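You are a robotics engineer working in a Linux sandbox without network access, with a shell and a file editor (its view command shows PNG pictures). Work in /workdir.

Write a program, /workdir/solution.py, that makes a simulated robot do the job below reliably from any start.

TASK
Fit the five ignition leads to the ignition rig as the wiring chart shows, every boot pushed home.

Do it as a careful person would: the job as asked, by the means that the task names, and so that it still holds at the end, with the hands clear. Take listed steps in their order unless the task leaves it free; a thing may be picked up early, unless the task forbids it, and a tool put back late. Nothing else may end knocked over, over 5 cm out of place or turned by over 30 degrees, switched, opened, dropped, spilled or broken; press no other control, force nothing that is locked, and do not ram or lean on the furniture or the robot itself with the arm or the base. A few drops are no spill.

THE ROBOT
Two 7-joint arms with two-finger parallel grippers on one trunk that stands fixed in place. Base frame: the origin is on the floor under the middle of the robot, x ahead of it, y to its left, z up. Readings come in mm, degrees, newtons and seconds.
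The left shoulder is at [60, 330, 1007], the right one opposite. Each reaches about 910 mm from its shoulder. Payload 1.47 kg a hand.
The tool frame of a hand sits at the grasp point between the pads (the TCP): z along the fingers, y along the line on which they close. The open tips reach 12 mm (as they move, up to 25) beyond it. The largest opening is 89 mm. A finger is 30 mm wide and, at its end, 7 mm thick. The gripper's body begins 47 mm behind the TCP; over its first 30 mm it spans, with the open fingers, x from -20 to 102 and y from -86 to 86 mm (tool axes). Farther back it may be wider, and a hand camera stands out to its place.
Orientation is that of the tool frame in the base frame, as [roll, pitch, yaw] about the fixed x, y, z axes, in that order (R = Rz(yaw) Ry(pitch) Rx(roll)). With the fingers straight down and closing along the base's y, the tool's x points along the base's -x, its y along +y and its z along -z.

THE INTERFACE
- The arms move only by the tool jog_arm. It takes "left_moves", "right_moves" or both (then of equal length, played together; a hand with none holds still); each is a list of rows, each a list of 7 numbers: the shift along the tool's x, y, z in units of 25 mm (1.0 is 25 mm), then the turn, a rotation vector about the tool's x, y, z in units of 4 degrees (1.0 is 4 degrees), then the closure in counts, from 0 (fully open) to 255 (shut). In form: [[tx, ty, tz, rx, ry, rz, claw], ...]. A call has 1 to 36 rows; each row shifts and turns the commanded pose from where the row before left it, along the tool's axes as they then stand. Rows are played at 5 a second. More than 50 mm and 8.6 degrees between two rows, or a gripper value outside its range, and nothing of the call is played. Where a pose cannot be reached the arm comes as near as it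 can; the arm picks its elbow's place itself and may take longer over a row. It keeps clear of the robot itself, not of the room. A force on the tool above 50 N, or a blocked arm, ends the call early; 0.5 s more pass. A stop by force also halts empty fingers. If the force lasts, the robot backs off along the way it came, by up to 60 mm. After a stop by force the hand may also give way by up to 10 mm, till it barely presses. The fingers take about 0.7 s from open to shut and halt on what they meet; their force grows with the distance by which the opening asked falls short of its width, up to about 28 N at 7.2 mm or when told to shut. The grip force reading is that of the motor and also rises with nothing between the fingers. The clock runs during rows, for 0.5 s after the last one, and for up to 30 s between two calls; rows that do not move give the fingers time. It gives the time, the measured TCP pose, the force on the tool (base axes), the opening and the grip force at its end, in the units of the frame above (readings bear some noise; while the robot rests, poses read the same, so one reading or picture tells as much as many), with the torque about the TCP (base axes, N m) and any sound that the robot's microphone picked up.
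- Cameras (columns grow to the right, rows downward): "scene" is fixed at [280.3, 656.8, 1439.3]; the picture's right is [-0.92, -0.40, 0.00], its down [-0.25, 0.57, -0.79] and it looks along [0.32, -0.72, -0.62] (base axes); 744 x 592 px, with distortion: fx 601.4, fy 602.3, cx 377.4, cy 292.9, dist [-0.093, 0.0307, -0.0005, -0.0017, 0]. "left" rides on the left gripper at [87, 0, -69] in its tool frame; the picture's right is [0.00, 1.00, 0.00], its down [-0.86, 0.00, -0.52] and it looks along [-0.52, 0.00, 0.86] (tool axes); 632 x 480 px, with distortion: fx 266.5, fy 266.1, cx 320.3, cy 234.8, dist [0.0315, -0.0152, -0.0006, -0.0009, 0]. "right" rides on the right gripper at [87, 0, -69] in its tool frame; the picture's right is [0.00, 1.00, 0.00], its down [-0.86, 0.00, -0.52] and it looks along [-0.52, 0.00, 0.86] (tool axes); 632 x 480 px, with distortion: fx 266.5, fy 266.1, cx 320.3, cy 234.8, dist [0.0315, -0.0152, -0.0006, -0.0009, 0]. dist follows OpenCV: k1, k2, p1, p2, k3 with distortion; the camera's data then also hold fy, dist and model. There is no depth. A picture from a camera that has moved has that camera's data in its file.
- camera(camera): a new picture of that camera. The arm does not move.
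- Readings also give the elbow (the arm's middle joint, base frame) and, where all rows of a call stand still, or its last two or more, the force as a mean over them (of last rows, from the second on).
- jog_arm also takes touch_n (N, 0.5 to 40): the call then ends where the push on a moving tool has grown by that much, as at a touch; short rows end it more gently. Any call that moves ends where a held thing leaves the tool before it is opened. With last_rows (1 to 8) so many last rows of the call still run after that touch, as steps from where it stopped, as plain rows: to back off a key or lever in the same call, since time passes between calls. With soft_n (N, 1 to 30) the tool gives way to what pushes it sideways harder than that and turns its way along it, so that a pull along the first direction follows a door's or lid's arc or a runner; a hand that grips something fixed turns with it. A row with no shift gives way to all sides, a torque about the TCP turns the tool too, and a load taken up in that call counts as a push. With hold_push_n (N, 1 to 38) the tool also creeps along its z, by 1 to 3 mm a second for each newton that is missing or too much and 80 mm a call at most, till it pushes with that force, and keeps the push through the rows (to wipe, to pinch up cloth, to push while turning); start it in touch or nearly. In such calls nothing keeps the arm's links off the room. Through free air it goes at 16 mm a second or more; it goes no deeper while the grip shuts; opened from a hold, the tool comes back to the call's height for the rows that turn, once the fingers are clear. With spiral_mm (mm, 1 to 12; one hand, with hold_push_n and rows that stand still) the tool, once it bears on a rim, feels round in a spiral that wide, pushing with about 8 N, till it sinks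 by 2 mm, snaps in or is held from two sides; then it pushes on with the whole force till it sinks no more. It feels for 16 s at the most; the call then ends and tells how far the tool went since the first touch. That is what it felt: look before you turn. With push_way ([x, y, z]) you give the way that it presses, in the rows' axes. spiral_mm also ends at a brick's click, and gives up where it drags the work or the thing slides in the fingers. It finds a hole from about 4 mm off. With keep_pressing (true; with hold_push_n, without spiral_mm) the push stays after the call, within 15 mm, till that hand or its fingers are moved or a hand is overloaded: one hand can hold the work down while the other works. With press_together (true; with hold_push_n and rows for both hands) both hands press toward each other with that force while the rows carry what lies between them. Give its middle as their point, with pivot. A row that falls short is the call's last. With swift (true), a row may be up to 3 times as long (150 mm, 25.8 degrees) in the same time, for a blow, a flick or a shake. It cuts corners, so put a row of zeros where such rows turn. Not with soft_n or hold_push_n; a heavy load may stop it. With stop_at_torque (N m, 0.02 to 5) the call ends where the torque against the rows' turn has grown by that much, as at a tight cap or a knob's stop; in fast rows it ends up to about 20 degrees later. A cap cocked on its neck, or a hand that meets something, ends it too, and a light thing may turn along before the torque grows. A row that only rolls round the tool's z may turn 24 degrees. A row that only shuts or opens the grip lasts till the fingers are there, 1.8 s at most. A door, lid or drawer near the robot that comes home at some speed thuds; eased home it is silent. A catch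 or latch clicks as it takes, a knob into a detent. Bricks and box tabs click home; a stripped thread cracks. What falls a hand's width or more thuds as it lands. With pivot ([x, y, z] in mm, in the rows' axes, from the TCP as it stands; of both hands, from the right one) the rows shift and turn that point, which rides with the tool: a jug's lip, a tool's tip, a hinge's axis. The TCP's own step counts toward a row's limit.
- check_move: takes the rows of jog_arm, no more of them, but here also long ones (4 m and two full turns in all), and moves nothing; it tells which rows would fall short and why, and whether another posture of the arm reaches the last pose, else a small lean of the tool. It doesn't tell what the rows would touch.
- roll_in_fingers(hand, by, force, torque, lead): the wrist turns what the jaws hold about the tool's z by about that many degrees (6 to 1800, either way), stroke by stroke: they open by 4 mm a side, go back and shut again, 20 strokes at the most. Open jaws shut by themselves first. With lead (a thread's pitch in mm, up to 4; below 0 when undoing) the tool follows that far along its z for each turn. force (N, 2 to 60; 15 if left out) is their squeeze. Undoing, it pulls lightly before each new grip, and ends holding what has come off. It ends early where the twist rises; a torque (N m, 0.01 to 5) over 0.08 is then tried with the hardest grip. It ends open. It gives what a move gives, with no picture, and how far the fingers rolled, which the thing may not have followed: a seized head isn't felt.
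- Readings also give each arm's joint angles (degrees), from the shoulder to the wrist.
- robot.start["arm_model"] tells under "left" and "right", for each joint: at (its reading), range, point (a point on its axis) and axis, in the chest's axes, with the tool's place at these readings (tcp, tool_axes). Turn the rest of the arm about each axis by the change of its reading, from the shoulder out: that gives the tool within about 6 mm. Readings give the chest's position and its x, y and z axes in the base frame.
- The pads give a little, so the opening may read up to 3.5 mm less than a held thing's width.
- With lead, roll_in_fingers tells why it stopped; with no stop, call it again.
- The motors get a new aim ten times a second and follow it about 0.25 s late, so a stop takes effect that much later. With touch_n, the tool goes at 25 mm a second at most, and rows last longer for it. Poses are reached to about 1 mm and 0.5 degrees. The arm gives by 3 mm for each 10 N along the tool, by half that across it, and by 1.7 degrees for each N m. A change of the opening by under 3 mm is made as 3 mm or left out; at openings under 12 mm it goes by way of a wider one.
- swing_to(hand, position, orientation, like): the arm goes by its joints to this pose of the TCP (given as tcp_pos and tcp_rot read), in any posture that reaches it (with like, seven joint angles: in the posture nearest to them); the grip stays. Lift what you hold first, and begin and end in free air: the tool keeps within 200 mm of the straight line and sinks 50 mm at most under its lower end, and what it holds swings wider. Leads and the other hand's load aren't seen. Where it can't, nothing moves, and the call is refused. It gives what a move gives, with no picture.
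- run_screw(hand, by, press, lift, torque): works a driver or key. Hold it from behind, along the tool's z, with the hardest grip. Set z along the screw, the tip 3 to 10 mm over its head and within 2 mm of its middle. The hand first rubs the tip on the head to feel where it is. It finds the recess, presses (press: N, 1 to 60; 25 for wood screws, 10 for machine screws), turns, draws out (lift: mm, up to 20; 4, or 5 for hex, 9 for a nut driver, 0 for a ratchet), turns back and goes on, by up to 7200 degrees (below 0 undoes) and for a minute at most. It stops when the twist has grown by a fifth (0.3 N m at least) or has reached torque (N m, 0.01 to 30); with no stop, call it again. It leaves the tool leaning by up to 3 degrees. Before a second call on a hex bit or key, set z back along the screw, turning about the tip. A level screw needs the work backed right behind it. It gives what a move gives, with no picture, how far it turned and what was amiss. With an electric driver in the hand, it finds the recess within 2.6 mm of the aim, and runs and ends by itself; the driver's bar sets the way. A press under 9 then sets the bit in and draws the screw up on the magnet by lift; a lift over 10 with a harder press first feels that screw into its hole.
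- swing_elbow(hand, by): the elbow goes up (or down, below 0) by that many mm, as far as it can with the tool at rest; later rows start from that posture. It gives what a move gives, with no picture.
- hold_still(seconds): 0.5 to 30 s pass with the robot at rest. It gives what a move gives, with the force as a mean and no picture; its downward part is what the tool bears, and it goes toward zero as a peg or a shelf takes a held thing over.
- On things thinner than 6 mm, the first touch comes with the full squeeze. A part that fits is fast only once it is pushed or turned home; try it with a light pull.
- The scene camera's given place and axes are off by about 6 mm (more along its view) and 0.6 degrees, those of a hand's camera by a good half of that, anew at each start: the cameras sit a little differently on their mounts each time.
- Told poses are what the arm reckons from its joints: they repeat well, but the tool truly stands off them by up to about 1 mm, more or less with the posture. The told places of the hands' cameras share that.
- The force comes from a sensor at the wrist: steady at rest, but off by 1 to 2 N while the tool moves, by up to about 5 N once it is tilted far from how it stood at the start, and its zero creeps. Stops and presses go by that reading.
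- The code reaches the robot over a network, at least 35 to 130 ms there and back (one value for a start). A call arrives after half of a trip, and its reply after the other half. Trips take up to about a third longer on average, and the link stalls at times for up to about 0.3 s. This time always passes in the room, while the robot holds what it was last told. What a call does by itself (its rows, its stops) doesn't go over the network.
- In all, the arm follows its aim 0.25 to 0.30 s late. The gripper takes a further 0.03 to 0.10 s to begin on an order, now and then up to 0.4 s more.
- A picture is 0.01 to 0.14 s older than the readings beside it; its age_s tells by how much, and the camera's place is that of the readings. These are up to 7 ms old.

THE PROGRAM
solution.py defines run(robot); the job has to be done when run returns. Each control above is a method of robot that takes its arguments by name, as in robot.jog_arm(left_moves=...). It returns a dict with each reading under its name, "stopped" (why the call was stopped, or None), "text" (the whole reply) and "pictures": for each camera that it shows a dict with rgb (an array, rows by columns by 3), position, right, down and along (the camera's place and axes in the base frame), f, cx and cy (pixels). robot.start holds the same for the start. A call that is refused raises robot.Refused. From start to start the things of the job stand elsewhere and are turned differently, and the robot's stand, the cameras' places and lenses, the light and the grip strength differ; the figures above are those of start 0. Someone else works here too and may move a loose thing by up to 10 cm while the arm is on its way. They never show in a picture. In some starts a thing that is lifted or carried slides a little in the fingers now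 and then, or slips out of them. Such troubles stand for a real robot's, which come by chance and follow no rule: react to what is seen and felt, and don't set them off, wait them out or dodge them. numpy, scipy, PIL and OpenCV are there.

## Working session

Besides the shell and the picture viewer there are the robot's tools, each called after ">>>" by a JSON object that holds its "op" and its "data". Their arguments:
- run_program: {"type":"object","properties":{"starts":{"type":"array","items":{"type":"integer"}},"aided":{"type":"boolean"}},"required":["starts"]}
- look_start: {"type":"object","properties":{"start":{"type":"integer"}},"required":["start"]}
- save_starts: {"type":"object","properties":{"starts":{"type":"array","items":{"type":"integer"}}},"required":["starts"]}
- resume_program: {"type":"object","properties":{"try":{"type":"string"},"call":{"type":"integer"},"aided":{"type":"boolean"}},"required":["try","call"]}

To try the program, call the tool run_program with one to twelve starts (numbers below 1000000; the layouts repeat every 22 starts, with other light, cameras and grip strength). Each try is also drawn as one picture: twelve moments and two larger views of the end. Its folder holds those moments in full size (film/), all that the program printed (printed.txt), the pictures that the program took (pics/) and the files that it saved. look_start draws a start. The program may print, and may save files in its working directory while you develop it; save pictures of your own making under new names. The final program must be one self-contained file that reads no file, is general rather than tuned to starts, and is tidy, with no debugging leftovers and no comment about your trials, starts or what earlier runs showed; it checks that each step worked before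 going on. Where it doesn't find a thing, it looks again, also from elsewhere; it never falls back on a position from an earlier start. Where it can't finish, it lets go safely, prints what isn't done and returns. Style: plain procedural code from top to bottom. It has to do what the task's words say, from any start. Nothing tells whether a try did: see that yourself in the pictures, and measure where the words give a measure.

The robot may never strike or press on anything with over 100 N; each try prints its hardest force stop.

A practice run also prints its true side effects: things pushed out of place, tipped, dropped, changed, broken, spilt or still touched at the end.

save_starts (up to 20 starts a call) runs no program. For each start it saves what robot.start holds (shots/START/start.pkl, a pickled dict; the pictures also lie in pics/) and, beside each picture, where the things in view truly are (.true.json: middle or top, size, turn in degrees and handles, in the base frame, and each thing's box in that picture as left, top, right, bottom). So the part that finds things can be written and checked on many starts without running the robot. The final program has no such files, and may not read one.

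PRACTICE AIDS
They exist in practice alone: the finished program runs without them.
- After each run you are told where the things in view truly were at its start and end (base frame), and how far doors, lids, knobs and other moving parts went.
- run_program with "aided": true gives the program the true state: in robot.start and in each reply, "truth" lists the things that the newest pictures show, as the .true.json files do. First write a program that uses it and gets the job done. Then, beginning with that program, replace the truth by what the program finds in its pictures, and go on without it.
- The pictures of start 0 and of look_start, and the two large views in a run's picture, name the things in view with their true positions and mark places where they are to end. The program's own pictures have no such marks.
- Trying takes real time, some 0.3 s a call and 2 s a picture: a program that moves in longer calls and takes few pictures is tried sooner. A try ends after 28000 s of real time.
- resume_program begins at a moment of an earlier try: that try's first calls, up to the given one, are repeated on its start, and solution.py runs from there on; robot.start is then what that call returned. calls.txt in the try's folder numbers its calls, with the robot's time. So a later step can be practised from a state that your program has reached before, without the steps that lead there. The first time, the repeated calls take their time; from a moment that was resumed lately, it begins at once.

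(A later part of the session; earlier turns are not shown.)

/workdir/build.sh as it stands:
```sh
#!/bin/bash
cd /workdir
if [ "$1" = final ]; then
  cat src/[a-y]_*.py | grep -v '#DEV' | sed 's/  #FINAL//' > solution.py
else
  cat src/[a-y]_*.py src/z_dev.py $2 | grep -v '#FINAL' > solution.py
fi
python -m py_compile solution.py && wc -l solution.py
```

```bash
cd /workdir; sed -n 935,1454p solution.py
```

```text
    shares = bench_map([view])
    boots = find_boots(shares)
    for boot in boots:
        if (boot.kind == expected.kind and length(boot.centre - expected.centre) < 16.0
                and abs(wrap(boot.heading - expected.heading)) < 30.0):
            return boot, height_map(job, shares, boots)
    raise Setback("a boot is no longer where it was seen")


def hover(job, grasp):
    """Look at a part from just above its grasp. An arm that gets there twisted starts afresh from its resting pose."""
    place, axes = grasp.pose
    move(job, {grasp.hand: (place - 60.0 * axes[:, 2], axes)}, rest=1)
    if abs(job.reading[grasp.hand + "_joint angles"][2]) > 85.0:
        withdraw(job, grasp.hand)
        move(job, {grasp.hand: (place - 60.0 * axes[:, 2], axes)}, rest=1)
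    return look(job, grasp.hand)


def aim_at_boot(job, grasp, socket):
    """Look closely at a boot from two sides and choose the grasp anew."""
    hand, boot, heading = grasp.hand, grasp.part, grasp.part.heading + grasp.turn
    for roll in np.array([-26.0, -20.0, 26.0]) * np.copysign(1.0, direction(heading + 90.0)[0]):
        pose = pose_looking_at(boot.centre, tool_axes(heading, -8.0, roll), 250.0)
        if reach_to_spare(job, hand, pose) > 20.0 and clearance(pose, FULL_OPENING, job.seated) > 15.0:
            break
    try_move(job, {hand: pose}, rest=1)
    side_view = look(job, hand)
    boot, _ = sight_boot(job, side_view, boot)
    near_view = hover(job, grasp)
    boot, heights = sight_boot(job, near_view, boot)
    boot, quality = refine_boot([side_view, near_view], boot)
    if boot.centre[2] < BENCH + boot.kind.radius + 2.0:
        boot.centre[2], boot.pitch = BENCH + boot.kind.radius, 0.0
    return best_grasp(job, hand, boot, heights, socket) if quality > 0.45 else None


def aim_at_cable(job, grasp):
    """Look closely at a piece of cable and choose the grasp anew."""
    piece, shares = grasp.part, bench_map([hover(job, grasp)])
    places = piece.centre + np.arange(-8.0, 9.0)[:, None] * direction(piece.heading + 90.0)
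    headings, own = piece.heading + np.arange(-24.0, 25.0, 4.0), blurred(shares[..., CHANNEL[piece.colour]], 2.0)
    seen = np.array([patch_mean(own, places, heading, np.arange(-16.0, 17.0, 2.0), [0.0]) for heading in headings])
    heading, place = np.unravel_index(seen.argmax(), seen.shape)
    piece = piece_of_cable(piece.colour, places[place], headings[heading])
    return best_grasp(job, grasp.hand, piece, height_map(job, shares, [])) if seen.max() > 0.6 else None


def close_on(job, grasp):
    """Come down on a part along the fingers and grip it."""
    hand, (place, axes), radius = grasp.hand, grasp.pose, grasp.part.kind.radius
    job.opening[hand] = grasp.opening
    move(job, {hand: (place - 28.0 * axes[:, 2], axes)}, step=20.0, rest=1)
    if not try_move(job, {hand: grasp.pose}, step=3.0, touch_n=3.0):
        if (place - pose_of(job, hand)[0]) @ axes[:, 2] > max(2.5, grasp.depth - 2.0):
            raise Setback("a finger came down on something")
        nudge(job, hand, -0.8 * axes[:, 2])
    set_opening(job, hand, 0.0)
    if not radius < job.reading[hand + "_width"] < 2 * radius + 1.5:
        set_opening(job, hand, grasp.opening)
        raise Setback("the fingers missed the lead")
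    place, axes = pose_of(job, hand)
    grasp.offset = (grasp.part.centre - place) @ axes * [1.0, 0.0, 1.0] - [0.0, 0.0, 1.0]
    grasp.first_point, grasp.first_lean = in_hand(grasp, grasp.along), grasp.lean
    job.held[hand] = grasp


def pick(job, grasp, socket=None):
    """Take a loose boot or a piece of cable off the bench. The place counts as a failure until that has worked."""
    job.failures.append(grasp.part.centre)
    grasp = aim_at_cable(job, grasp) if grasp.part.kind == CABLE else aim_at_boot(job, grasp, socket)
    if grasp is None:
        raise Setback("the lead does not lie free")
    close_on(job, grasp)
    job.failures.pop()


def held_point(job, hand, along=0.0):
    """Where the point lies that is so far ahead of the held part's centre."""
    place, axes = pose_of(job, hand)
    return place + axes @ in_hand(job.held[hand], along)


def lifted(job, hand, height=CARRY_HEIGHT):
    return shifted(pose_of(job, hand), (height - held_point(job, hand)[2]) * UP)


def release(job, hand):
    """Let go, opening no wider than the neighbouring sockets allow."""
    set_opening(job, hand, 2 * job.held.pop(hand).part.kind.radius + 3.5)


def lay_down(job, hand):
    """Lower the held part until it or the fingers touch, and let go."""
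    try_move(job, {hand: lifted(job, hand, BENCH + job.held[hand].part.kind.radius + 1.0)}, step=5.0, touch_n=3.0)
    release(job, hand)


def carry_to(job, hand, place, heading, height):
    """Drag the held part at this height to a place on the bench, turning the short way round, and lay it down there."""
    grasp, side, now = job.held[hand], SIDE[hand], tool_angles(hand, pose_of(job, hand)[1])[0]
    heading = side * np.clip(side * (now + wrap(heading + grasp.turn - now)), -15.0, 300.0) - grasp.turn
    low = pose_holding(grasp, np.r_[place[:2], BENCH + 28.0], heading)
    try_move(job, {hand: lifted(job, hand, height)}, step=5.0, touch_n=8.0)
    if try_move(job, {hand: shifted(low, (height - BENCH - 28.0) * (UP - 0.35 * direction(heading)))}, step=5.0, touch_n=8.0):
        try_move(job, {hand: low}, step=5.0, touch_n=5.0)
    lay_down(job, hand)


def shift_lead(job, shift):
    job.shifts += 1
    pick(job, shift.grasp)
    carry_to(job, shift.grasp.hand, shift.place, shift.heading, shift.height)


def lay_out(job, hand):
    """Lift a lead by the held boot until it hangs free, set its far end down beyond the loops and lay it straight from there.

    Where loops may lie over it, it is first drawn out sideways. A red lead is let go only once its far boot is seen in place.
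    """
    grasp, other = job.held[hand], OTHER[hand]
    colour, span = grasp.part.colour, SPAN[grasp.part.colour]
    outward = 1.0 if colour == "blue" and grasp.turn else SIDE[hand]
    landing = np.array([-175.0, LANDINGS[colour][outward > 0.0], BENCH])
    stations = [(landing + [20.0, outward * beyond, height], roll) for beyond, height, roll in
                ((0.5 * span, span + 10.0, 40.0), (75.0, span, 40.0), (0.6 * span, 0.7 * span, 10.0), (span - 40.0, 100.0, 0.0))]
    if job.seated - {grasp.socket} and outward == SIDE[hand]:
        stations.insert(0, (np.array([-215.0, 110.0 + 630.0 * outward, 120.0]), 0.0))
    withdraw(job, other)
    try_move(job, {other: shifted(resting_pose(other), 60.0 * SIDE[other] * LEFT)})
    try_move(job, {hand: lifted(job, hand)}, step=5.0, touch_n=8.0)
    for _ in range(3):
        for place, roll in stations:
            try_move(job, {hand: pose_holding(grasp, place, 90.0 * outward, -roll * SIDE[hand])}, step=5.0, touch_n=8.0)
        if colour == "blue" or any(length(boot.centre - landing) < 80.0 for boot in find_boots(bench_map([look(job, other)]))):
            break
    carry_to(job, hand, landing + outward * span * LEFT, 90.0 * outward, CARRY_HEIGHT)


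def hoist(job, grasp):
    job.shifts += 1
    pick(job, grasp)
    lay_out(job, grasp.hand)


def fetch(job, grasp, anchor):
    """Swing a cable that hangs from the anchor socket over the bench's edge back on to the bench, nearly taut so that it stays."""
    hand, tail = grasp.hand, mouth(anchor) - 45.0 * AHEAD
    pick(job, grasp)
    place = tail + min(length((grasp.part.centre - tail)[:2]) + 7.0, 250.0) * direction(133.0 * SIDE[hand])
    carry_to(job, hand, place, 97.0 * SIDE[hand], BENCH + 115.0)


def draw_back(job, hand):
    """Draw the held boot straight back until its tip is clear of the sockets."""
    for _ in range(3):
        inside = held_point(job, hand, job.held[hand].part.kind.tip)[0] + 11.0
        if inside > 3.0:
            nudge(job, hand, -min(inside, 40.0) * AHEAD, step=1.5)


def put_away(job, hand):
    """Let go of the lead safely: where it is, if that is just over the bench, or else out in the open."""
    grasp = job.held[hand]
    if held_point(job, hand)[2] < BENCH + 35.0 or grasp.part.kind == CABLE:
        return lay_down(job, hand)
    draw_back(job, hand)
    anchors = job.seated & set(job.sockets.values()) - {grasp.socket}
    if anchors or len(job.held) == 2:
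        return carry_to(job, hand, *spot_aside(job, grasp, anchors), CARRY_HEIGHT)
    lay_out(job, hand)


# ---------------------------------------------------------------- plugging in

def feel_for_socket(job, hand):
    """Move the held boot on until it touches. An early touch shows that it has slid along the camera's line of sight."""
    grasp = job.held[hand]
    nudge(job, hand, max(5.0 - held_point(job, hand, grasp.part.kind.tip)[0], 0.0) * AHEAD, step=1.5, touch_n=5.0)
    early, sight = -held_point(job, hand, grasp.part.kind.tip)[0], grasp.offset - CAMERA_MOUNT
    if early > 1.0:
        slide = early * sight / (pose_of(job, hand)[1] @ sight)[0]
        grasp.offset, grasp.first_point = grasp.offset + slide, grasp.first_point + slide


def push_home(job, hand, socket):
    """Push the held boot on, giving way sideways, until it snaps in or is stuck. Gives how far it lacks of home."""
    kind, unloaded, snaps = job.held[hand].part.kind, force_on(job, hand), job.snaps
    axes, full = pose_of(job, hand)[1], kind.tip - kind.front
    feel_for_socket(job, hand)
    aim, trend, depths = pose_of(job, hand)[0], np.zeros(3), []
    for _ in range(30):
        force = force_on(job, hand) - unloaded
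        depths.append(held_point(job, hand, kind.tip)[0])
        on_rim = depths[-1] < 5.0 and depths[-1] - depths[-3:][0] < 0.6
        if job.snaps > snaps or -force[0] > (14.0 if on_rim else 42.0) or depths[-1] > full + 4.0:
            break
        give = force * [0.0, 0.15, 0.28]
        trend += 0.4 * give
        step = give + trend + (2.0 if -force[0] < 33.0 else 1.3) * AHEAD
        aim = aim + step
        if not try_move(job, {hand: (pose_of(job, hand)[0] + step, axes)}):
            aim = pose_of(job, hand)[0]
            break
    nudge(job, hand, pose_of(job, hand)[0] - aim)
    if job.snaps > snaps:
        job.snapped.add(socket)
    return full - depths[-1]


def line_up(job, hand, socket):
    """Hold the boot level before its socket, going by how the camera sees it in the hand. Gives that pose."""
    grasp, kind = job.held[hand], kind_for(socket)

    def pose_before():
        home = home_pose(job, grasp, socket, least_reach=2.0)
        if home is None:
            raise Setback(f"socket {socket} is out of reach with this grip")
        return shifted(home, (kind.front - kind.tip - 11.0) * AHEAD + kind.sag * UP)

    if held_point(job, hand)[2] > 20.0:
        move(job, {hand: shifted(pose_before(), CARRY_HEIGHT * UP)}, step=25.0)
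    for _ in range(3):
        move(job, {hand: pose_before()}, step=5.0, rest=1, touch_n=6.0)
        lean = grasp.lean
        correct_grasp(look(job, hand), pose_of(job, hand), grasp)
        if abs(grasp.lean - lean) < 3.0:
            break
    return pose_before()


def insert(job, hand, socket):
    """Push the held boot into its socket until it snaps home. If it meets the rim, aim a little off and try again."""
    job.held[hand].socket = socket
    for attempt, (left, up) in enumerate(AIMS):
        move(job, {hand: shifted(line_up(job, hand, socket), np.array([6.0, left, up]))}, step=3.0, rest=1, touch_n=15.0)
        job.seated.add(socket)
        lacking = push_home(job, hand, socket)
        if socket in job.snapped or (attempt >= 2 and lacking < 3.0):
            release(job, hand)
            withdraw(job, hand)
            job.shifts = job.pushes[socket] = 0
            return
        draw_back(job, hand)
    raise Setback(f"the boot did not go into socket {socket}")


def take_seated(job, hand, socket, colour, out=0.0):
    """Grip the boot that sits in a socket, standing out by so much."""
    kind = kind_for(socket)
    boot = SimpleNamespace(kind=kind, colour=colour, centre=mouth(socket) - (kind.front + out) * AHEAD, heading=0.0, pitch=0.0)
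    for lean in (0.0, 10.0, 20.0):
        grasp = grasp_on(hand, boot, kind.grip - 1.0, lean, 0.0, job.heights * 0.0)
        home = home_pose(job, grasp, socket)
        if home:
            grasp.pose, grasp.opening = shifted(home, UP - out * AHEAD), grasp.opening - 3.0
            job.opening[hand], grasp.socket = grasp.opening, socket
            move(job, {hand: shifted(grasp.pose, -70.0 * home[1][:, 2])})
            close_on(job, grasp)
            return
    raise Setback(f"the boot in socket {socket} is out of reach")


def unplug(job, hand, socket, colour):
    """Pull out the one seated boot of a lead, and lay the whole lead out in the open."""
    take_seated(job, hand, socket, colour)
    job.snapped.discard(socket)
    draw_back(job, hand)
    lay_out(job, hand)


def goes_taut(job, sockets):
    """Draw the two ends of a red lead apart, held or seated: only the ends of one and the same lead stop that."""
    def tail(hand):
        kind = kind_for(sockets[hand])
        return held_point(job, hand, kind.tail) if hand in job.held else mouth(sockets[hand]) + (kind.tail - kind.front) * AHEAD

    hand, other = HANDS if "left" in job.held else HANDS[::-1]
    if other not in job.held:
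        move(job, {hand: lifted(job, hand)}, step=5.0, touch_n=8.0)
        heading = 102.0 * SIDE[hand]
        spot = tail(other) + (CABLE_LENGTH["red"] - 25.0) * direction(heading) + CARRY_HEIGHT * UP
        try_move(job, {hand: pose_holding(job.held[hand], spot, heading)}, step=5.0, touch_n=5.0)
    apart = tail(hand) - tail(other)
    nudge(job, hand, (CABLE_LENGTH["red"] + 12.0 - length(apart)) * unit(apart), step=1.5 if length(apart) > 440.0 else 4.0, touch_n=4.0)
    return bool(job.reading["stopped"])


def fit_red(job, sockets, grasps):
    """Take the loose ends of a red lead, make sure that they belong together, and plug them in."""
    for hand, grasp in grasps.items():
        pick(job, grasp, sockets[hand])
    move(job, {hand: shifted(pose_of(job, hand), 20.0 * UP - 2.0 * SIDE[hand] * LEFT) for hand in grasps}, step=10.0)
    if not goes_taut(job, sockets):
        for hand in grasps:
            nudge(job, hand, min(450.0 - held_point(job, hand)[1], 0.0) * LEFT, step=5.0, touch_n=8.0)
            job.failures.append(held_point(job, hand))
            job.strangers.append(held_point(job, hand))
            lay_down(job, hand)
        raise Setback("two boots turned out not to belong to one lead")
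    move(job, {hand: shifted(lifted(job, hand), -30.0 * SIDE[hand] * LEFT) for hand in grasps}, step=20.0)
    if len(grasps) == 2:
        near = mouth(sockets["right"]) + CARRY_HEIGHT * UP
        move(job, {"right": pose_holding(job.held["right"], near - 70.0 * AHEAD, 0.0),
                   "left": pose_holding(job.held["left"], near + [-125.0, 340.0, 0.0], 45.0)}, step=25.0)
    for hand in sorted(grasps, reverse=True):
        insert(job, hand, sockets[hand])


def fit_blue(job, socket, grasp, lead):
    """Take one end of the blue lead and plug it in. A loose far end is first drawn along, lest it be swept outward."""
    hand, before = grasp.hand, mouth(socket) + [-75.0, -25.0, CARRY_HEIGHT]
    pick(job, grasp, socket)
    move(job, {hand: lifted(job, hand)}, step=5.0, touch_n=8.0)
    if len(lead.ends) == 2 and job.held[hand].turn:
        move(job, {hand: pose_holding(job.held[hand], before, heading_of(before - lead.path[-1]))}, step=5.0, touch_n=8.0)
    move(job, {hand: pose_holding(job.held[hand], before, 0.0)}, step=5.0, touch_n=8.0)
    insert(job, hand, socket)


# ---------------------------------------------------------------- the job

def loose_leads(job, views):
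    """The leads that have a boot lying on the bench."""
    job.shares = bench_map(views)
    boots = [boot for boot in find_boots(job.shares)
             if not (boot.centre[0] > -50.0 and abs(direction(boot.heading)[0]) > 0.85
                     and any(abs(boot.centre[1] - SOCKETS[socket]) < 35.0 for socket in job.seated))]
    job.heights = height_map(job, job.shares, boots)
    leads = pair_up(job.shares, boots)
    for lead in leads:
        lead.buried = leads_above(job.shares, lead, leads)
    return leads


def covered_sides(lead, loops):
    """The sides on which a lead's boot lies under these loops. The blue lead's left end may, as it can be drawn out."""
    return {side for side, boot in lead.ends.items()
            if under_loops(boot.centre, loops) > 0.0 and (lead.colour, side) != ("blue", "left")}


def clearing_shift(job, lead, bad_sides, loops):
    if lead.colour == "blue":
        return best_shift_of(job, lead, {"left"}, RED_SOCKETS)
    return best_shift_of(job, lead, bad_sides, loops)


def has_strayed(job, lead):
    """Whether one end of a lead lies out of sight on the rig or hangs over the bench's front edge."""
    x, y, _ = lead.path[job.shares[..., CHANNEL[lead.colour]][cells_of(lead.path)] > 0.5].T
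    return len(lead.ends) == 1 and (np.sum((x > 10.0) & (y > -180.0) & (y < 385.0)) > 8 or np.any(x < FRONT_EDGE - 4.0))


def touches(lead, points, gap):
    return distances(points_of(lead), points).min() < gap


def red_choices(job, sockets, leads):
    """Things (cost, action, its arguments) that could be done next toward fitting a red lead, the topmost first.

    A lead is fitted once both its boots can be taken and its loop will cover no other boot; until then leads are shifted.
    The longer that goes on, the more is left to chance, so that no fruitless shift is repeated for ever.
    """
    def weariness():
        return 0.5 * job.shifts + max(job.shifts + job.setbacks - 3, 0) * job.chance.random()

    loops = job.seated | set(sockets.values())
    covered = [(lead, clearing_shift(job, lead, covered_sides(lead, loops), loops)) for lead in leads if covered_sides(lead, loops)]
    for lead in leads:
        burden = 3.5 * min(lead.buried, 1.3) - lead.path[:, 0].mean() / 100.0
        if lead.colour == "blue":
            if lead.path[-1, 1] > -350.0 and any(touches(lead, points_of(other), 14.0) for other in leads if other.colour == "red"):
                shift = clearing_shift(job, lead, {"left"}, loops)
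                yield burden - 0.7 + 0.15 * shift.cost + weariness(), shift_lead, shift
            continue
        grasps = fitting_grasps(job, lead, sockets)
        shifts = [shift for other, shift in covered if other is not lead]
        burden += len(shifts)
        if len(grasps) == 2:
            yield burden + 4.0 * len(shifts), fit_red, sockets, grasps
        else:
            shifts = [best_shift_of(job, lead, set(HANDS) - set(grasps), loops)]
            shifts += [clearing_shift(job, other, {"left"}, loops) for other in leads if other.colour == "blue" and other.buried < 0.5
                       and any(touches(other, boot.centre[None], 26.0) for side, boot in lead.ends.items() if side not in grasps)]
            for grasp in filter(None, (best_grasp(job, hand, boot, job.heights) for hand, boot in lead.ends.items())):
                yield (-4.0 if has_strayed(job, lead) else burden + 1.3) + 2.0 * failures_at(job, grasp.part) + weariness(), hoist, grasp
        for shift in shifts:
            yield burden + 0.15 * shift.cost + weariness(), shift_lead, shift


def start_red(job, sockets, leads):
    choices = list(red_choices(job, sockets, leads))
    cost, action, *arguments = min(choices, key=lambda choice: choice[0], default=(np.inf, None))
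    if cost == np.inf:
        raise Setback("no red lead can be taken")
    action(job, *arguments)


def start_blue(job, sockets, leads):
    """Draw the blue lead out to the right of the red loops, and from there plug its left end into the distributor."""
    for lead in leads:
        grasp = fitting_grasps(job, lead, sockets).get("left")
        if grasp and under_loops(grasp.part.centre, job.seated) < (10.0 if job.shifts < 3 else np.inf):
            return fit_blue(job, sockets["left"], grasp, lead)
        shift = clearing_shift(job, lead, {"left"}, job.seated)
        if shift.cost < np.inf:
            return shift_lead(job, shift)
    raise Setback("the blue lead cannot be taken")


def possible_ends(job, leads, kind):
    """The boots of this kind, each as a lead of its own, that may be the loose end of the half fitted lead; the likeliest first.

    That end has no partner on the bench (which counts 1), and it does not lie where another lead's boot lay (which counts 2).
    """
    ends = [SimpleNamespace(colour=lead.colour, ends={side: boot}, path=lead.path, likelihood=(len(lead.ends) == 1)
                            + 2 * all(length(boot.centre[:2] - place[:2]) > 15.0 for place in job.strangers))
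            for lead in leads for side, boot in lead.ends.items() if boot.kind == kind]
    return sorted(ends, key=lambda end: -end.likelihood)


def finish_lead(job, colour, sockets, leads):
    """Fit the loose end of a lead whose other end is in. If that keeps failing, unplug the lead and lay it out afresh."""
    fixed, side = HANDS if sockets["left"] in job.seated else HANDS[::-1]
    hand, socket = hand_for(colour, side), sockets[side]
    job.tries[socket] += 1
    if job.tries[socket] > 7:
        job.tries[socket] = 0
        return unplug(job, hand_for(colour, fixed), sockets[fixed], colour)
    overhang = pieces_at_edge(job, hand, colour, [lead for lead in leads if len(lead.ends) == 2])
    for lead in possible_ends(job, leads, kind_for(socket)):
        if lead.likelihood > (2 if overhang and colour == "red" else 0):
            for grasp in fitting_grasps(job, lead, dict.fromkeys(HANDS, socket)).values():
                return fit_red(job, sockets, {side: grasp}) if colour == "red" else fit_blue(job, socket, grasp, lead)
            shift = best_shift_of(job, lead, set(lead.ends), job.seated, anchor=sockets[fixed])
            if shift.cost < np.inf:
                return shift_lead(job, shift)
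    for grasp in filter(None, (best_grasp(job, hand, piece, job.heights) for piece in overhang if colour == "blue")):
        return fetch(job, grasp, sockets[fixed])
    job.tries[socket] += 3
    raise Setback(f"the loose end for socket {socket} cannot be taken")


def check_sockets(job, views):
    """Forget boots that are not in their sockets after all. Gives how far those stand out that are not surely home."""
    outs = {socket: standing_out(views, socket) for socket in job.seated}
    job.seated = {socket for socket, out in outs.items() if out is not None}
    job.snapped &= job.seated
    return {socket: max(outs[socket], 0.0) for socket in sorted(job.seated) if outs[socket] > 3.0 or socket not in job.snapped}


def next_step(job, plan):
    """Look at everything and do the next thing that is needed. False if nothing is left to do."""
    views = survey(job)
    for socket, out in check_sockets(job, views).items():
        if job.pushes[socket] < 3:
            job.pushes[socket] += 1
            hand = "left" if socket.isdigit() else "right"
            take_seated(job, hand, socket, "red" if socket in RED_SOCKETS else "blue", out)
            push_home(job, hand, socket)
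            release(job, hand)
            if out < 1.5:
                job.snapped.add(socket)
            return True
    for colour, sockets in plan:
        fitted = len(job.seated & set(sockets.values()))
        if fitted < 2:
            job.sockets, leads = sockets, loose_leads(job, views)
            if fitted:
                finish_lead(job, colour, sockets, [lead for lead in leads if lead.colour == colour])
                return True
            job.strangers = [boot.centre for lead in leads for boot in lead.ends.values()]
            if colour == "red":
                start_red(job, sockets, leads)
            else:
                start_blue(job, sockets, [lead for lead in leads if lead.colour == colour])
            return True
    return False


def let_go(job):
    while job.held:
        with contextlib.suppress(Setback):
            put_away(job, min(job.held))


def fit_leads(job):
    """Work through the leads, the innermost loop first and the blue lead last."""
    wiring = sorted(read_chart(job), key=lambda pair: SOCKETS[pair[1]])
    plan = [("red", {"left": cylinder, "right": tower}) for tower, cylinder in wiring] + [("blue", {"left": "middle", "right": "coil"})]
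    for _ in range(MOST_STEPS):
        try:
            if not next_step(job, plan):
                return
            job.setbacks = 0
        except (Setback, job.robot.Refused) as setback:
            print(f"Trying again, as {setback}.")
            let_go(job)
            job.setbacks += 1
            if job.setbacks >= MOST_SETBACKS:
                break
    raise Stuck("too many tries have failed")


def run(robot):
    job = SimpleNamespace(robot=robot, reading=robot.start, rig=(FIRST_GUESS, np.eye(3)), held={}, seated=set(), snapped=set(),
                          opening={hand: FULL_OPENING for hand in HANDS}, camera_error={hand: np.zeros(6) for hand in HANDS},
                          shares=None, heights=None, sockets={}, failures=[], strangers=[], snaps=0, shifts=0, setbacks=0,
                          tries=Counter(), pushes=Counter(), chance=np.random.default_rng(0))
    try:
        calibrate(job, find_rig(job))
        fit_leads(job)
    except (Stuck, robot.Refused) as trouble:
        print(f"Giving up: {trouble}.")
        with contextlib.suppress(robot.Refused):
            let_go(job)
            for hand in HANDS:
                withdraw(job, hand)
    missing = [socket for socket in SOCKETS if socket not in job.snapped]
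    print(f"Not done: no boot is surely home in {', '.join(missing)}." if missing else "All five leads are fitted.")
```

```bash
cd /workdir; cp solution.py old/final_candidate_1.py; ./build.sh dev; df -h . | tail -1; du -sh runs; cat dev/sumlog.sh; python -m pyflakes old/final_candidate_1.py 2>&1 | head
```

```text
1559 solution.py
/dev/vda        252G  5.5G   76G   7% /
3.8G	runs
#!/bin/bash
# usage: sumlog run
grep -E "^STEP|SETBACK|SHIFT|INSERT|MISSED|TAUT|UNPLUG|REFUSED|HOIST|LAYOUT|EARLY|FETCH|REPUSH" /workdir/runs/$1/log.txt | sed -E "s/\{'left': //; s/'right': //" | cut -c1-${2:-130}
python3.13: No module named pyflakes
```

>>> {"op": "run_program", "data": {"starts": [126,127,128,129,130,131]}}

```text
start 126: the program ran to its end; ended at 649 s after 423 calls; force stops 0; side effects: none; picture: runs/033_start126/film.png
truly, at the start (base frame, mm): plug lead middle [459.0, 143.0, 744.0]; long boot middle [475.0, 417.0, 748.0], turned -4.0 degrees; short boot middle [440.0, -120.0, 747.0], turned -4.0 degrees; plug lead middle [521.0, -97.0, 746.0]; long boot middle [483.0, 174.0, 748.0], turned 3.0 degrees; short boot middle [574.0, -355.0, 747.0], turned 13.0 degrees; plug lead middle [514.0, -1.0, 748.0]; long boot middle [494.0, 270.0, 748.0], turned 11.0 degrees; short boot middle [495.0, -264.0, 748.0], turned 175.0 degrees; plug lead middle [624.0, -63.0, 744.0]; long boot middle [618.0, 211.0, 748.0], turned 1.0 degrees; short boot middle [624.0, -327.0, 747.0], turned 1.0 degrees; coil lead middle [587.0, -65.0, 744.0]; short boot middle [579.0, 103.0, 747.0], turned 2.0 degrees; short boot middle [592.0, -234.0, 747.0], turned 2.0 degrees
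truly, at the end (base frame, mm): plug lead middle [520.0, 49.0, 771.0]; long boot middle [657.0, 140.0, 798.0], turned -88.0 degrees; short boot middle [660.0, -35.0, 798.0], turned 92.0 degrees; plug lead middle [538.0, 36.0, 783.0]; long boot middle [656.0, 200.0, 798.0], turned -89.0 degrees; short boot middle [660.0, -125.0, 798.0], turned -93.0 degrees; plug lead middle [525.0, 124.0, 784.0]; long boot middle [657.0, 260.0, 798.0], turned 93.0 degrees; short boot middle [659.0, -5.0, 798.0], turned -87.0 degrees; plug lead middle [525.0, -3.0, 770.0]; long boot middle [657.0, 80.0, 798.0], turned -89.0 degrees; short boot middle [660.0, -96.0, 798.0], turned 95.0 degrees; coil lead middle [571.0, -136.0, 792.0]; short boot middle [660.0, -65.0, 798.0], turned -87.0 degrees; short boot middle [660.0, -205.0, 798.0], turned 91.0 degrees; box of valve collets middle [580.0, -570.0, 756.0], turned -90.0 degrees
All five leads are fitted.

start 127: the program ran to its end; ended at 958 s after 526 calls; force stops 0; side effects: none; picture: runs/033_start127/film.png
truly, at the start (base frame, mm): plug lead middle [438.0, 24.0, 744.0]; long boot middle [428.0, 298.0, 748.0], turned 1.0 degrees; short boot middle [441.0, -240.0, 747.0], turned 1.0 degrees; plug lead middle [541.0, -61.0, 744.0]; long boot middle [578.0, 210.0, 755.0], turned -6.0 degrees; short boot middle [526.0, -324.0, 747.0], turned -1.0 degrees; plug lead middle [638.0, 89.0, 771.0]; long boot middle [636.0, 356.0, 748.0], turned 174.0 degrees; short boot middle [714.0, -153.0, 814.0], turned 25.0 degrees; plug lead middle [579.0, 86.0, 744.0]; long boot middle [571.0, 359.0, 748.0], turned -2.0 degrees; short boot middle [565.0, -177.0, 747.0], turned -9.0 degrees; coil lead middle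 [603.0, -137.0, 744.0]; short boot middle [597.0, 31.0, 748.0], turned 3.0 degrees; short boot middle [612.0, -306.0, 747.0], turned 4.0 degrees
truly, at the end (base frame, mm): plug lead middle [527.0, 124.0, 779.0]; long boot middle [657.0, 260.0, 798.0], turned -87.0 degrees; short boot middle [659.0, -5.0, 798.0], turned 94.0 degrees; plug lead middle [520.0, -9.0, 768.0]; long boot middle [657.0, 80.0, 798.0], turned -89.0 degrees; short boot middle [659.0, -96.0, 797.0], turned 94.0 degrees; plug lead middle [540.0, 36.0, 780.0]; long boot middle [656.0, 200.0, 798.0], turned -88.0 degrees; short boot middle [660.0, -125.0, 798.0], turned 91.0 degrees; plug lead middle [520.0, 51.0, 771.0]; long boot middle [656.0, 140.0, 798.0], turned -88.0 degrees; short boot middle [660.0, -35.0, 798.0], turned 89.0 degrees; coil lead middle [571.0, -136.0, 791.0]; short boot middle [659.0, -65.0, 798.0], turned -88.0 degrees; short boot middle [660.0, -205.0, 798.0], turned 93.0 degrees; box of valve collets middle [580.0, -570.0, 756.0], turned -90.0 degrees
Trying again, as a finger came down on something.
All five leads are fitted.

start 128: the program ran to its end; ended at 868 s after 457 calls; force stops 0; side effects: none; picture: runs/033_start128/film.png
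truly, at the start (base frame, mm): plug lead middle [404.0, 91.0, 744.0]; long boot middle [428.0, 364.0, 748.0], turned -8.0 degrees; short boot middle [386.0, -172.0, 747.0], turned -4.0 degrees; plug lead middle [470.0, -114.0, 749.0]; long boot middle [380.0, 145.0, 748.0], turned -155.0 degrees; short boot middle [533.0, -370.0, 748.0], turned 3.0 degrees; plug lead middle [445.0, -20.0, 744.0]; long boot middle [448.0, 254.0, 748.0], turned 4.0 degrees; short boot middle [440.0, -282.0, 747.0], turned 5.0 degrees; plug lead middle [525.0, 10.0, 746.0]; long boot middle [502.0, 282.0, 748.0], turned 0.0 degrees; short boot middle [599.0, -240.0, 748.0], turned 13.0 degrees; coil lead middle [557.0, -69.0, 744.0]; short boot middle [535.0, 98.0, 747.0], turned 7.0 degrees; short boot middle [576.0, -236.0, 748.0], turned 8.0 degrees
truly, at the end (base frame, mm): plug lead middle [469.0, 0.0, 773.0]; long boot middle [607.0, 90.0, 798.0], turned -88.0 degrees; short boot middle [609.0, -85.0, 797.0], turned 91.0 degrees; plug lead middle [470.0, -57.0, 771.0]; long boot middle [606.0, 30.0, 798.0], turned 90.0 degrees; short boot middle [610.0, -145.0, 798.0], turned 89.0 degrees; plug lead middle [489.0, -13.0, 783.0]; long boot middle [606.0, 150.0, 798.0], turned -88.0 degrees; short boot middle [610.0, -175.0, 798.0], turned 88.0 degrees; plug lead middle [478.0, 75.0, 779.0]; long boot middle [607.0, 210.0, 798.0], turned -88.0 degrees; short boot middle [610.0, -55.0, 798.0], turned 91.0 degrees; coil lead middle [521.0, -187.0, 795.0]; short boot middle [610.0, -115.0, 798.0], turned -88.0 degrees; short boot middle [610.0, -255.0, 798.0], turned 91.0 degrees; box of valve collets middle [530.0, -620.0, 756.0], turned -90.0 degrees
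All five leads are fitted.

start 129: the program ran to its end; ended at 810 s after 462 calls; force stops 0; side effects: none; picture: runs/033_start129/film.png
truly, at the start (base frame, mm): plug lead middle [476.0, 59.0, 744.0]; long boot middle [467.0, 332.0, 748.0], turned 1.0 degrees; short boot middle [480.0, -205.0, 747.0], turned 1.0 degrees; plug lead middle [561.0, -112.0, 746.0]; long boot middle [507.0, 157.0, 748.0], turned 8.0 degrees; short boot middle [598.0, -372.0, 747.0], turned 6.0 degrees; plug lead middle [543.0, 56.0, 744.0]; long boot middle [549.0, 329.0, 748.0], turned 0.0 degrees; short boot middle [501.0, -203.0, 747.0], turned -13.0 degrees; plug lead middle [604.0, -60.0, 748.0]; long boot middle [629.0, 212.0, 748.0], turned 179.0 degrees; short boot middle [533.0, -311.0, 748.0], turned -25.0 degrees; coil lead middle [640.0, -136.0, 744.0]; short boot middle [651.0, 32.0, 747.0], turned -4.0 degrees; short boot middle [626.0, -304.0, 747.0], turned -4.0 degrees
truly, at the end (base frame, mm): plug lead middle [587.0, -15.0, 783.0]; long boot middle [707.0, 150.0, 798.0], turned -90.0 degrees; short boot middle [710.0, -175.0, 798.0], turned -92.0 degrees; plug lead middle [570.0, 0.0, 772.0]; long boot middle [707.0, 90.0, 798.0], turned -88.0 degrees; short boot middle [710.0, -85.0, 798.0], turned 91.0 degrees; plug lead middle [577.0, 75.0, 779.0]; long boot middle [706.0, 210.0, 798.0], turned -87.0 degrees; short boot middle [710.0, -55.0, 798.0], turned 93.0 degrees; plug lead middle [571.0, -60.0, 770.0]; long boot middle [706.0, 30.0, 798.0], turned 88.0 degrees; short boot middle [710.0, -145.0, 798.0], turned 92.0 degrees; coil lead middle [621.0, -185.0, 794.0]; short boot middle [710.0, -115.0, 798.0], turned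 -89.0 degrees; short boot middle [710.0, -255.0, 798.0], turned 90.0 degrees; box of valve collets middle [630.0, -620.0, 756.0], turned -90.0 degrees
All five leads are fitted.

start 130: the program ran to its end; ended at 1070 s after 571 calls; force stops 0; side effects: none; picture: runs/033_start130/film.png
truly, at the start (base frame, mm): plug lead middle [381.0, -2.0, 744.0]; long boot middle [366.0, 272.0, 748.0], turned 2.0 degrees; short boot middle [389.0, -266.0, 747.0], turned 2.0 degrees; plug lead middle [444.0, -90.0, 744.0]; long boot middle [419.0, 183.0, 748.0], turned 5.0 degrees; short boot middle [479.0, -352.0, 747.0], turned 11.0 degrees; plug lead middle [493.0, 2.0, 747.0]; long boot middle [466.0, 274.0, 748.0], turned 0.0 degrees; short boot middle [562.0, -250.0, 748.0], turned 9.0 degrees; plug lead middle [565.0, 67.0, 744.0]; long boot middle [597.0, 339.0, 748.0], turned -8.0 degrees; short boot middle [513.0, -190.0, 748.0], turned -15.0 degrees; coil lead middle [531.0, -152.0, 747.0]; short boot middle [504.0, 13.0, 747.0], turned 12.0 degrees; short boot middle [534.0, -320.0, 747.0], turned -180.0 degrees
truly, at the end (base frame, mm): plug lead middle [469.0, 1.0, 771.0]; long boot middle [606.0, 90.0, 798.0], turned -89.0 degrees; short boot middle [610.0, -85.0, 798.0], turned 90.0 degrees; plug lead middle [490.0, -13.0, 781.0]; long boot middle [606.0, 150.0, 798.0], turned -89.0 degrees; short boot middle [610.0, -175.0, 798.0], turned 91.0 degrees; plug lead middle [471.0, -60.0, 769.0]; long boot middle [607.0, 30.0, 798.0], turned -89.0 degrees; short boot middle [610.0, -146.0, 798.0], turned 94.0 degrees; plug lead middle [478.0, 76.0, 778.0]; long boot middle [606.0, 210.0, 798.0], turned -90.0 degrees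; short boot middle [610.0, -55.0, 798.0], turned 93.0 degrees; coil lead middle [521.0, -184.0, 795.0]; short boot middle [610.0, -115.0, 798.0], turned 93.0 degrees; short boot middle [610.0, -255.0, 797.0], turned 65.0 degrees; box of valve collets middle [530.0, -620.0, 756.0], turned -90.0 degrees
Trying again, as a finger came down on something.
Trying again, as a finger came down on something.
All five leads are fitted.

start 131: the program ran to its end; ended at 752 s after 455 calls; force stops 0; side effects: none; picture: runs/033_start131/film.png
truly, at the start (base frame, mm): plug lead middle [480.0, -14.0, 744.0]; long boot middle [532.0, 255.0, 748.0], turned -12.0 degrees; short boot middle [425.0, -272.0, 747.0], turned -12.0 degrees; plug lead middle [402.0, 174.0, 744.0]; long boot middle [388.0, 447.0, 748.0], turned 2.0 degrees; short boot middle [409.0, -90.0, 747.0], turned 2.0 degrees; plug lead middle [565.0, -7.0, 744.0]; long boot middle [587.0, 266.0, 748.0], turned -6.0 degrees; short boot middle [540.0, -269.0, 747.0], turned -5.0 degrees; plug lead middle [546.0, 136.0, 745.0]; long boot middle [581.0, 408.0, 748.0], turned -8.0 degrees; short boot middle [517.0, -126.0, 748.0], turned -13.0 degrees; coil lead middle [537.0, -30.0, 746.0]; short boot middle [606.0, 123.0, 748.0], turned -35.0 degrees; short boot middle [465.0, -182.0, 747.0], turned -25.0 degrees
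truly, at the end (base frame, mm): plug lead middle [490.0, 86.0, 781.0]; long boot middle [606.0, 250.0, 798.0], turned -88.0 degrees; short boot middle [610.0, -75.0, 798.0], turned 91.0 degrees; plug lead middle [478.0, 174.0, 780.0]; long boot middle [607.0, 310.0, 798.0], turned -88.0 degrees; short boot middle [610.0, 45.0, 798.0], turned 92.0 degrees; plug lead middle [470.0, 100.0, 772.0]; long boot middle [607.0, 190.0, 798.0], turned -88.0 degrees; short boot middle [610.0, 15.0, 798.0], turned 89.0 degrees; plug lead middle [470.0, 42.0, 768.0]; long boot middle [607.0, 130.0, 798.0], turned -89.0 degrees; short boot middle [610.0, -46.0, 797.0], turned 102.0 degrees; coil lead middle [521.0, -86.0, 791.0]; short boot middle [609.0, -15.0, 798.0], turned -89.0 degrees; short boot middle [610.0, -155.0, 798.0], turned 89.0 degrees; box of valve collets middle [530.0, -520.0, 756.0], turned -90.0 degrees
All five leads are fitted.
```

```bash
cd /workdir; ls runs/033_start130/pics | tail -12; cat dev/pics.py | head -30; dev/sumlog.sh 033_start130
```

```text
590_right.json
590_right.png
599_right.json
599_right.png
620_left.json
620_left.png
623_left.json
623_left.png
625_right.json
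625_right.png
627_right.json
627_right.png
from lib import *
run=sys.argv[1]; ims=[]
for n in sys.argv[2:]:
    im=snap(run,int(n))['view'].rgb.copy(); cv2.putText(im,n,(5,18),0,0.6,(0,255,0),2); ims.append(im)
save('m1',tile(ims,2 if len(ims)<=4 else 3))
STEP red 4 C 0 t 69.0
   SHIFT 2.4 right red 8.0 [ -58.  -136.   -51.2] -> [-120.  -140.   -59.2] -86 3
STEP red 4 C 0 t 120.8
   SHIFT 4.5 right blue 8.0 [ -86.  -204.   -51.2] -> [ -50.  -460.   -59.2] -86 -7
STEP red 4 C 0 t 180.9
   TAUT 463.8 471.1 True
   INSERT C 0.0 0.0 [ 0.9 -0.5 -0.7] [-2.4 -0.6 -1.2]
   INSERT 4 0.0 0.0 [-0.3  0.3  0.6] [ 1.7 -0.5 -2. ]
STEP red 3 B 0 t 288.5
   TAUT 463.7 471.6 True
   INSERT B 0.0 0.0 [ 1.1 -0.4 -0.9] [-5.6 -1.5 -0.4]
   INSERT 3 0.0 0.0 [-0.7  0.6 -0. ] [ 0.6 -0.8 -2.5]
STEP red 2 D 0 t 397.1
   HOIST left [-26.  374.  -50.2]
SETBACK a finger came down on something
STEP red 2 D 0 t 434.6
   TAUT 454.2 469.4 True
   INSERT D 0.0 0.0 [-0.  -0.5 -0.9] [-1.8 -0.3 -2.1]
   INSERT 2 0.0 0.0 [-0.5  0.9  0.3] [-1.9  0.  -0.6]
STEP red 1 A 0 t 540.6
   HOIST left [-26.  374.  -50.2]
SETBACK a finger came down on something
STEP red 1 A 0 t 575.7
   SHIFT 33.7 left red 9.0 [-26.  374.  -50.2] -> [-210.   470.   -59.2] 97 56
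STEP red 1 A 0 t 638.1
   HOIST left [-212.   472.   -50.2]
   LAYOUT left red 0.0 [-212.8  471.   -49.2] [-175.   -85.   -59.2]
STEP red 1 A 0 t 778.7
   TAUT 456.8 469.7 True
   INSERT A 0.0 0.0 [ 1.  -0.2 -0.9] [-4.2  0.1 -1.3]
   INSERT 1 0.0 0.0 [-0.3  0.9  0.3] [-1.7  0.2 -1.2]
STEP blue middle coil 0 t 880.5
   SHIFT 3.4 right blue 3.5 [ -50.2 -198.5  -55.7] -> [-100.5 -210.1  -59.2] 124 71
STEP blue middle coil 0 t 930.9
   INSERT middle 0.0 0.0 [ 0.6 -0.7 -0.8] [-4.6 -0.2  0.9]
STEP blue middle coil 1 t 1003.1
   INSERT coil 0.0 0.0 [-0.  -0.7 -1.2] [-5.2 -1.9  0.4]
```

```bash
cd /workdir; python - <<'E'
import cv2, numpy as np
a=cv2.imread('runs/033_start130/pics/625_right.png'); b=cv2.imread('runs/033_start130/pics/627_right.png'); c=cv2.imread('runs/033_start130/pics/620_left.png')
cv2.imwrite('v/m1.png', np.vstack([cv2.resize(b[120:330,230:632],None,fx=3,fy=3,interpolation=cv2.INTER_CUBIC), cv2.resize(c[120:330,90:492],None,fx=3,fy=3,interpolation=cv2.INTER_CUBIC)]))
E
```

```text
(no output)
```

View /workdir/v/m1.png

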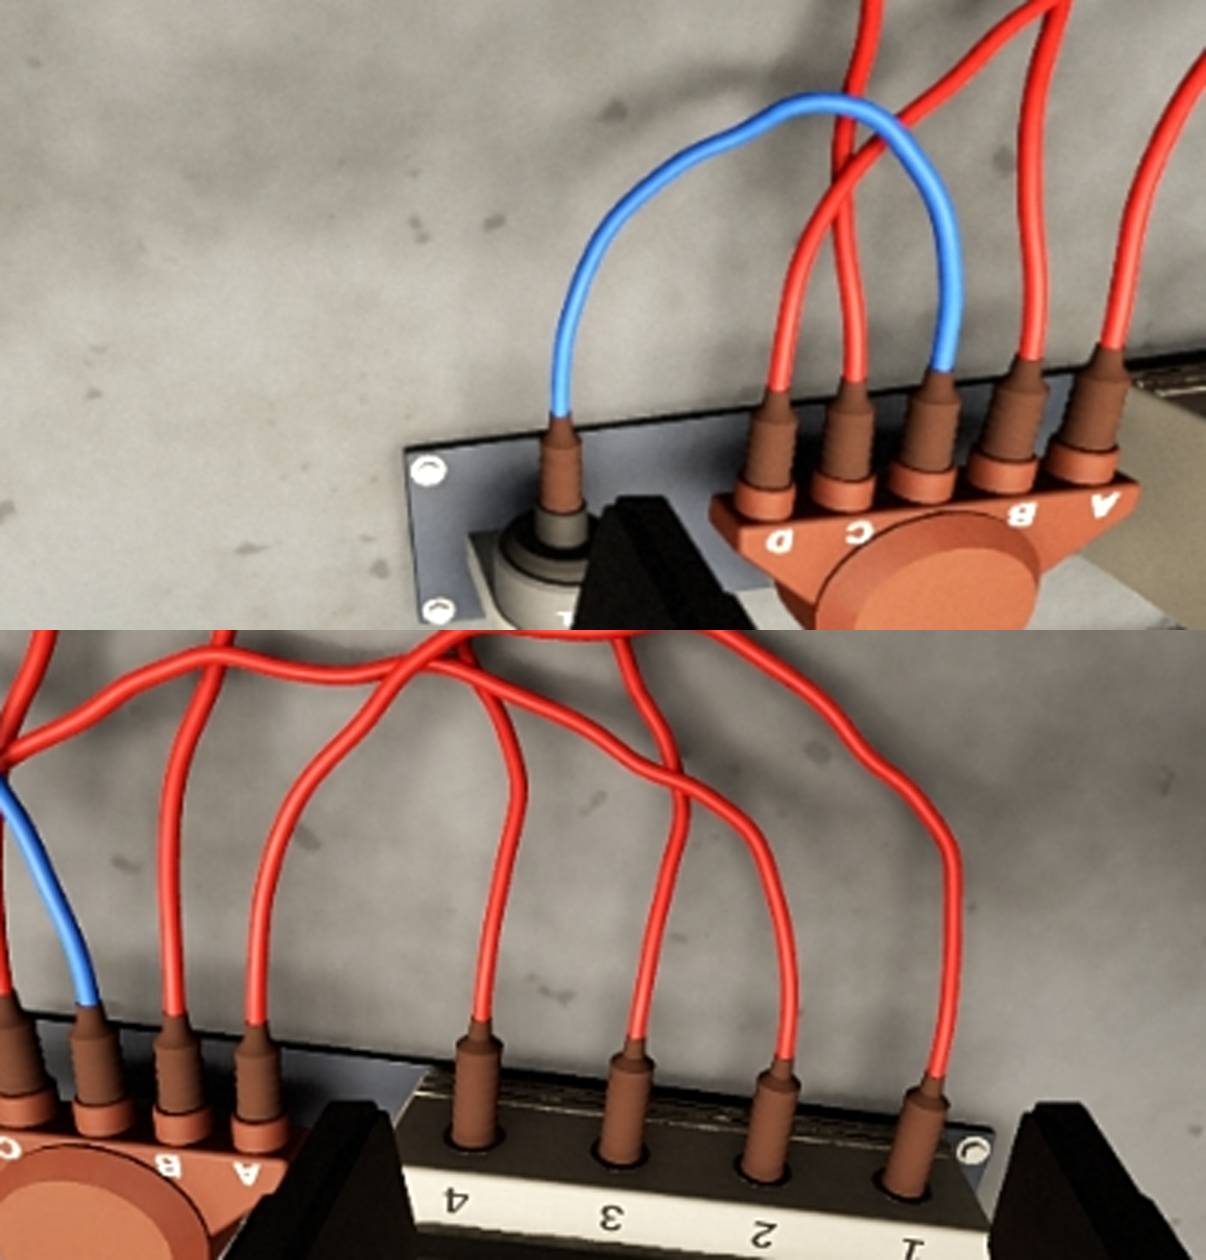

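```bash
cd /workdir; ./build.sh final; python - <<'E'
import ast, re, builtins
src=open('solution.py').read(); tree=ast.parse(src)
top=set()
for n in tree.body:
    if isinstance(n,(ast.FunctionDef,ast.ClassDef)): top.add(n.name)
    elif isinstance(n,ast.Assign):
        for t in n.targets:
            top|={m.id for m in ast.walk(t) if isinstance(m,ast.Name)}
    elif isinstance(n,(ast.Import,ast.ImportFrom)): top|={a.asname or a.name for a in n.names}
loads={m.id for m in ast.walk(tree) if isinstance(m,ast.Name) and isinstance(m.ctx,ast.Load)}
print('unused top', top-loads)
for f in tree.body:
    if isinstance(f,ast.FunctionDef):
        st={m.id for m in ast.walk(f) if isinstance(m,ast.Name) and isinstance(m.ctx,ast.Store)}|{a.arg for a in ast.walk(f) if isinstance(a,ast.arg)}|{m.name for m in ast.walk(f) if isinstance(m,(ast.FunctionDef,ast.ExceptHandler)) and m is not f and m.name}
        ld={m.id for m in ast.walk(f) if isinstance(m,ast.Name) and isinstance(m.ctx,ast.Load)}
        if st-ld-{'_'}: print('unused local',f.name,st-ld-{'_'})
        und=ld-st-top-set(dir(builtins))
        if und: print('UNDEFINED',f.name,und)
        if st&top: print('shadows',f.name,st&top)
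print('max line',max(map(len,src.splitlines())), sum(len(l)>130 for l in src.splitlines()))
print([l for l in src.splitlines() if re.search(r'\bopen\(|pickle|imwrite|truth|DEV|FINAL|\blog\(',l)])
E
cat dev/faults2.py
```

```text
1454 solution.py
unused top {'FINGER_THICKNESS', 'run'}
max line 149 18
['    red, green, blue = np.moveaxis(np.log(blurred(rgb, 0.6) / grey + 0.03), -1, 0)']


TABLES = [{"4": ["over"], "D": ["over"], "1": ["unplug"], "coil": ["unplug"]},
          {"C": ["high"], "3": ["over"], "2": ["unplug"], "1": ["over"], "middle": ["over"]},
          {"C": ["drop"], "B": ["fail"], "3": ["drop"], "2": ["high"], "A": ["drop"], "middle": ["fail"], "coil": ["high"]}]
FAULTS = {}
plain_insert, plain_run = insert, run


def run(robot):
    import os
    FAULTS.update(TABLES[int(os.path.basename(os.getcwd()).split("start")[-1]) % 3] if "start" in os.getcwd() else TABLES[int(abs(robot.start["left_tcp_pos"][0]) * 10) % 3])
    log("FAULTS", FAULTS, os.getcwd())
    plain_run(robot)


def insert(job, hand, socket):
    if FAULTS.get(socket):
        fault = FAULTS[socket].pop(0)
        log('   FAULT', socket, fault)
        if fault in ("drop", "fail"):
            line_up(job, hand, socket)
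        if fault == "fail":
            job.held[hand].socket = socket
            raise Setback("injected failure")
        if fault == "over":
            y = 330.0 if hand == "left" else -120.0
            try_move(job, {hand: pose_holding(job.held[hand], np.array([-250.0, y, 45.0]), 100.0 * SIDE[hand] + job.held[hand].turn)}, step=5.0, touch_n=8.0)
            try_move(job, {hand: pose_holding(job.held[hand], np.array([-370.0, y - 100.0 * SIDE[hand], -10.0]), 160.0 * SIDE[hand] + job.held[hand].turn)}, step=5.0, touch_n=8.0)
        if fault == "unplug":
            job.tries[socket] = 9
        set_opening(job, hand, 30.0)
        job.robot.hold_still(seconds=1.5)
        nudge(job, hand, 40.0 * UP)
        set_opening(job, hand, 0.0)
        log('   FAULT did not drop')
    plain_insert(job, hand, socket)
```

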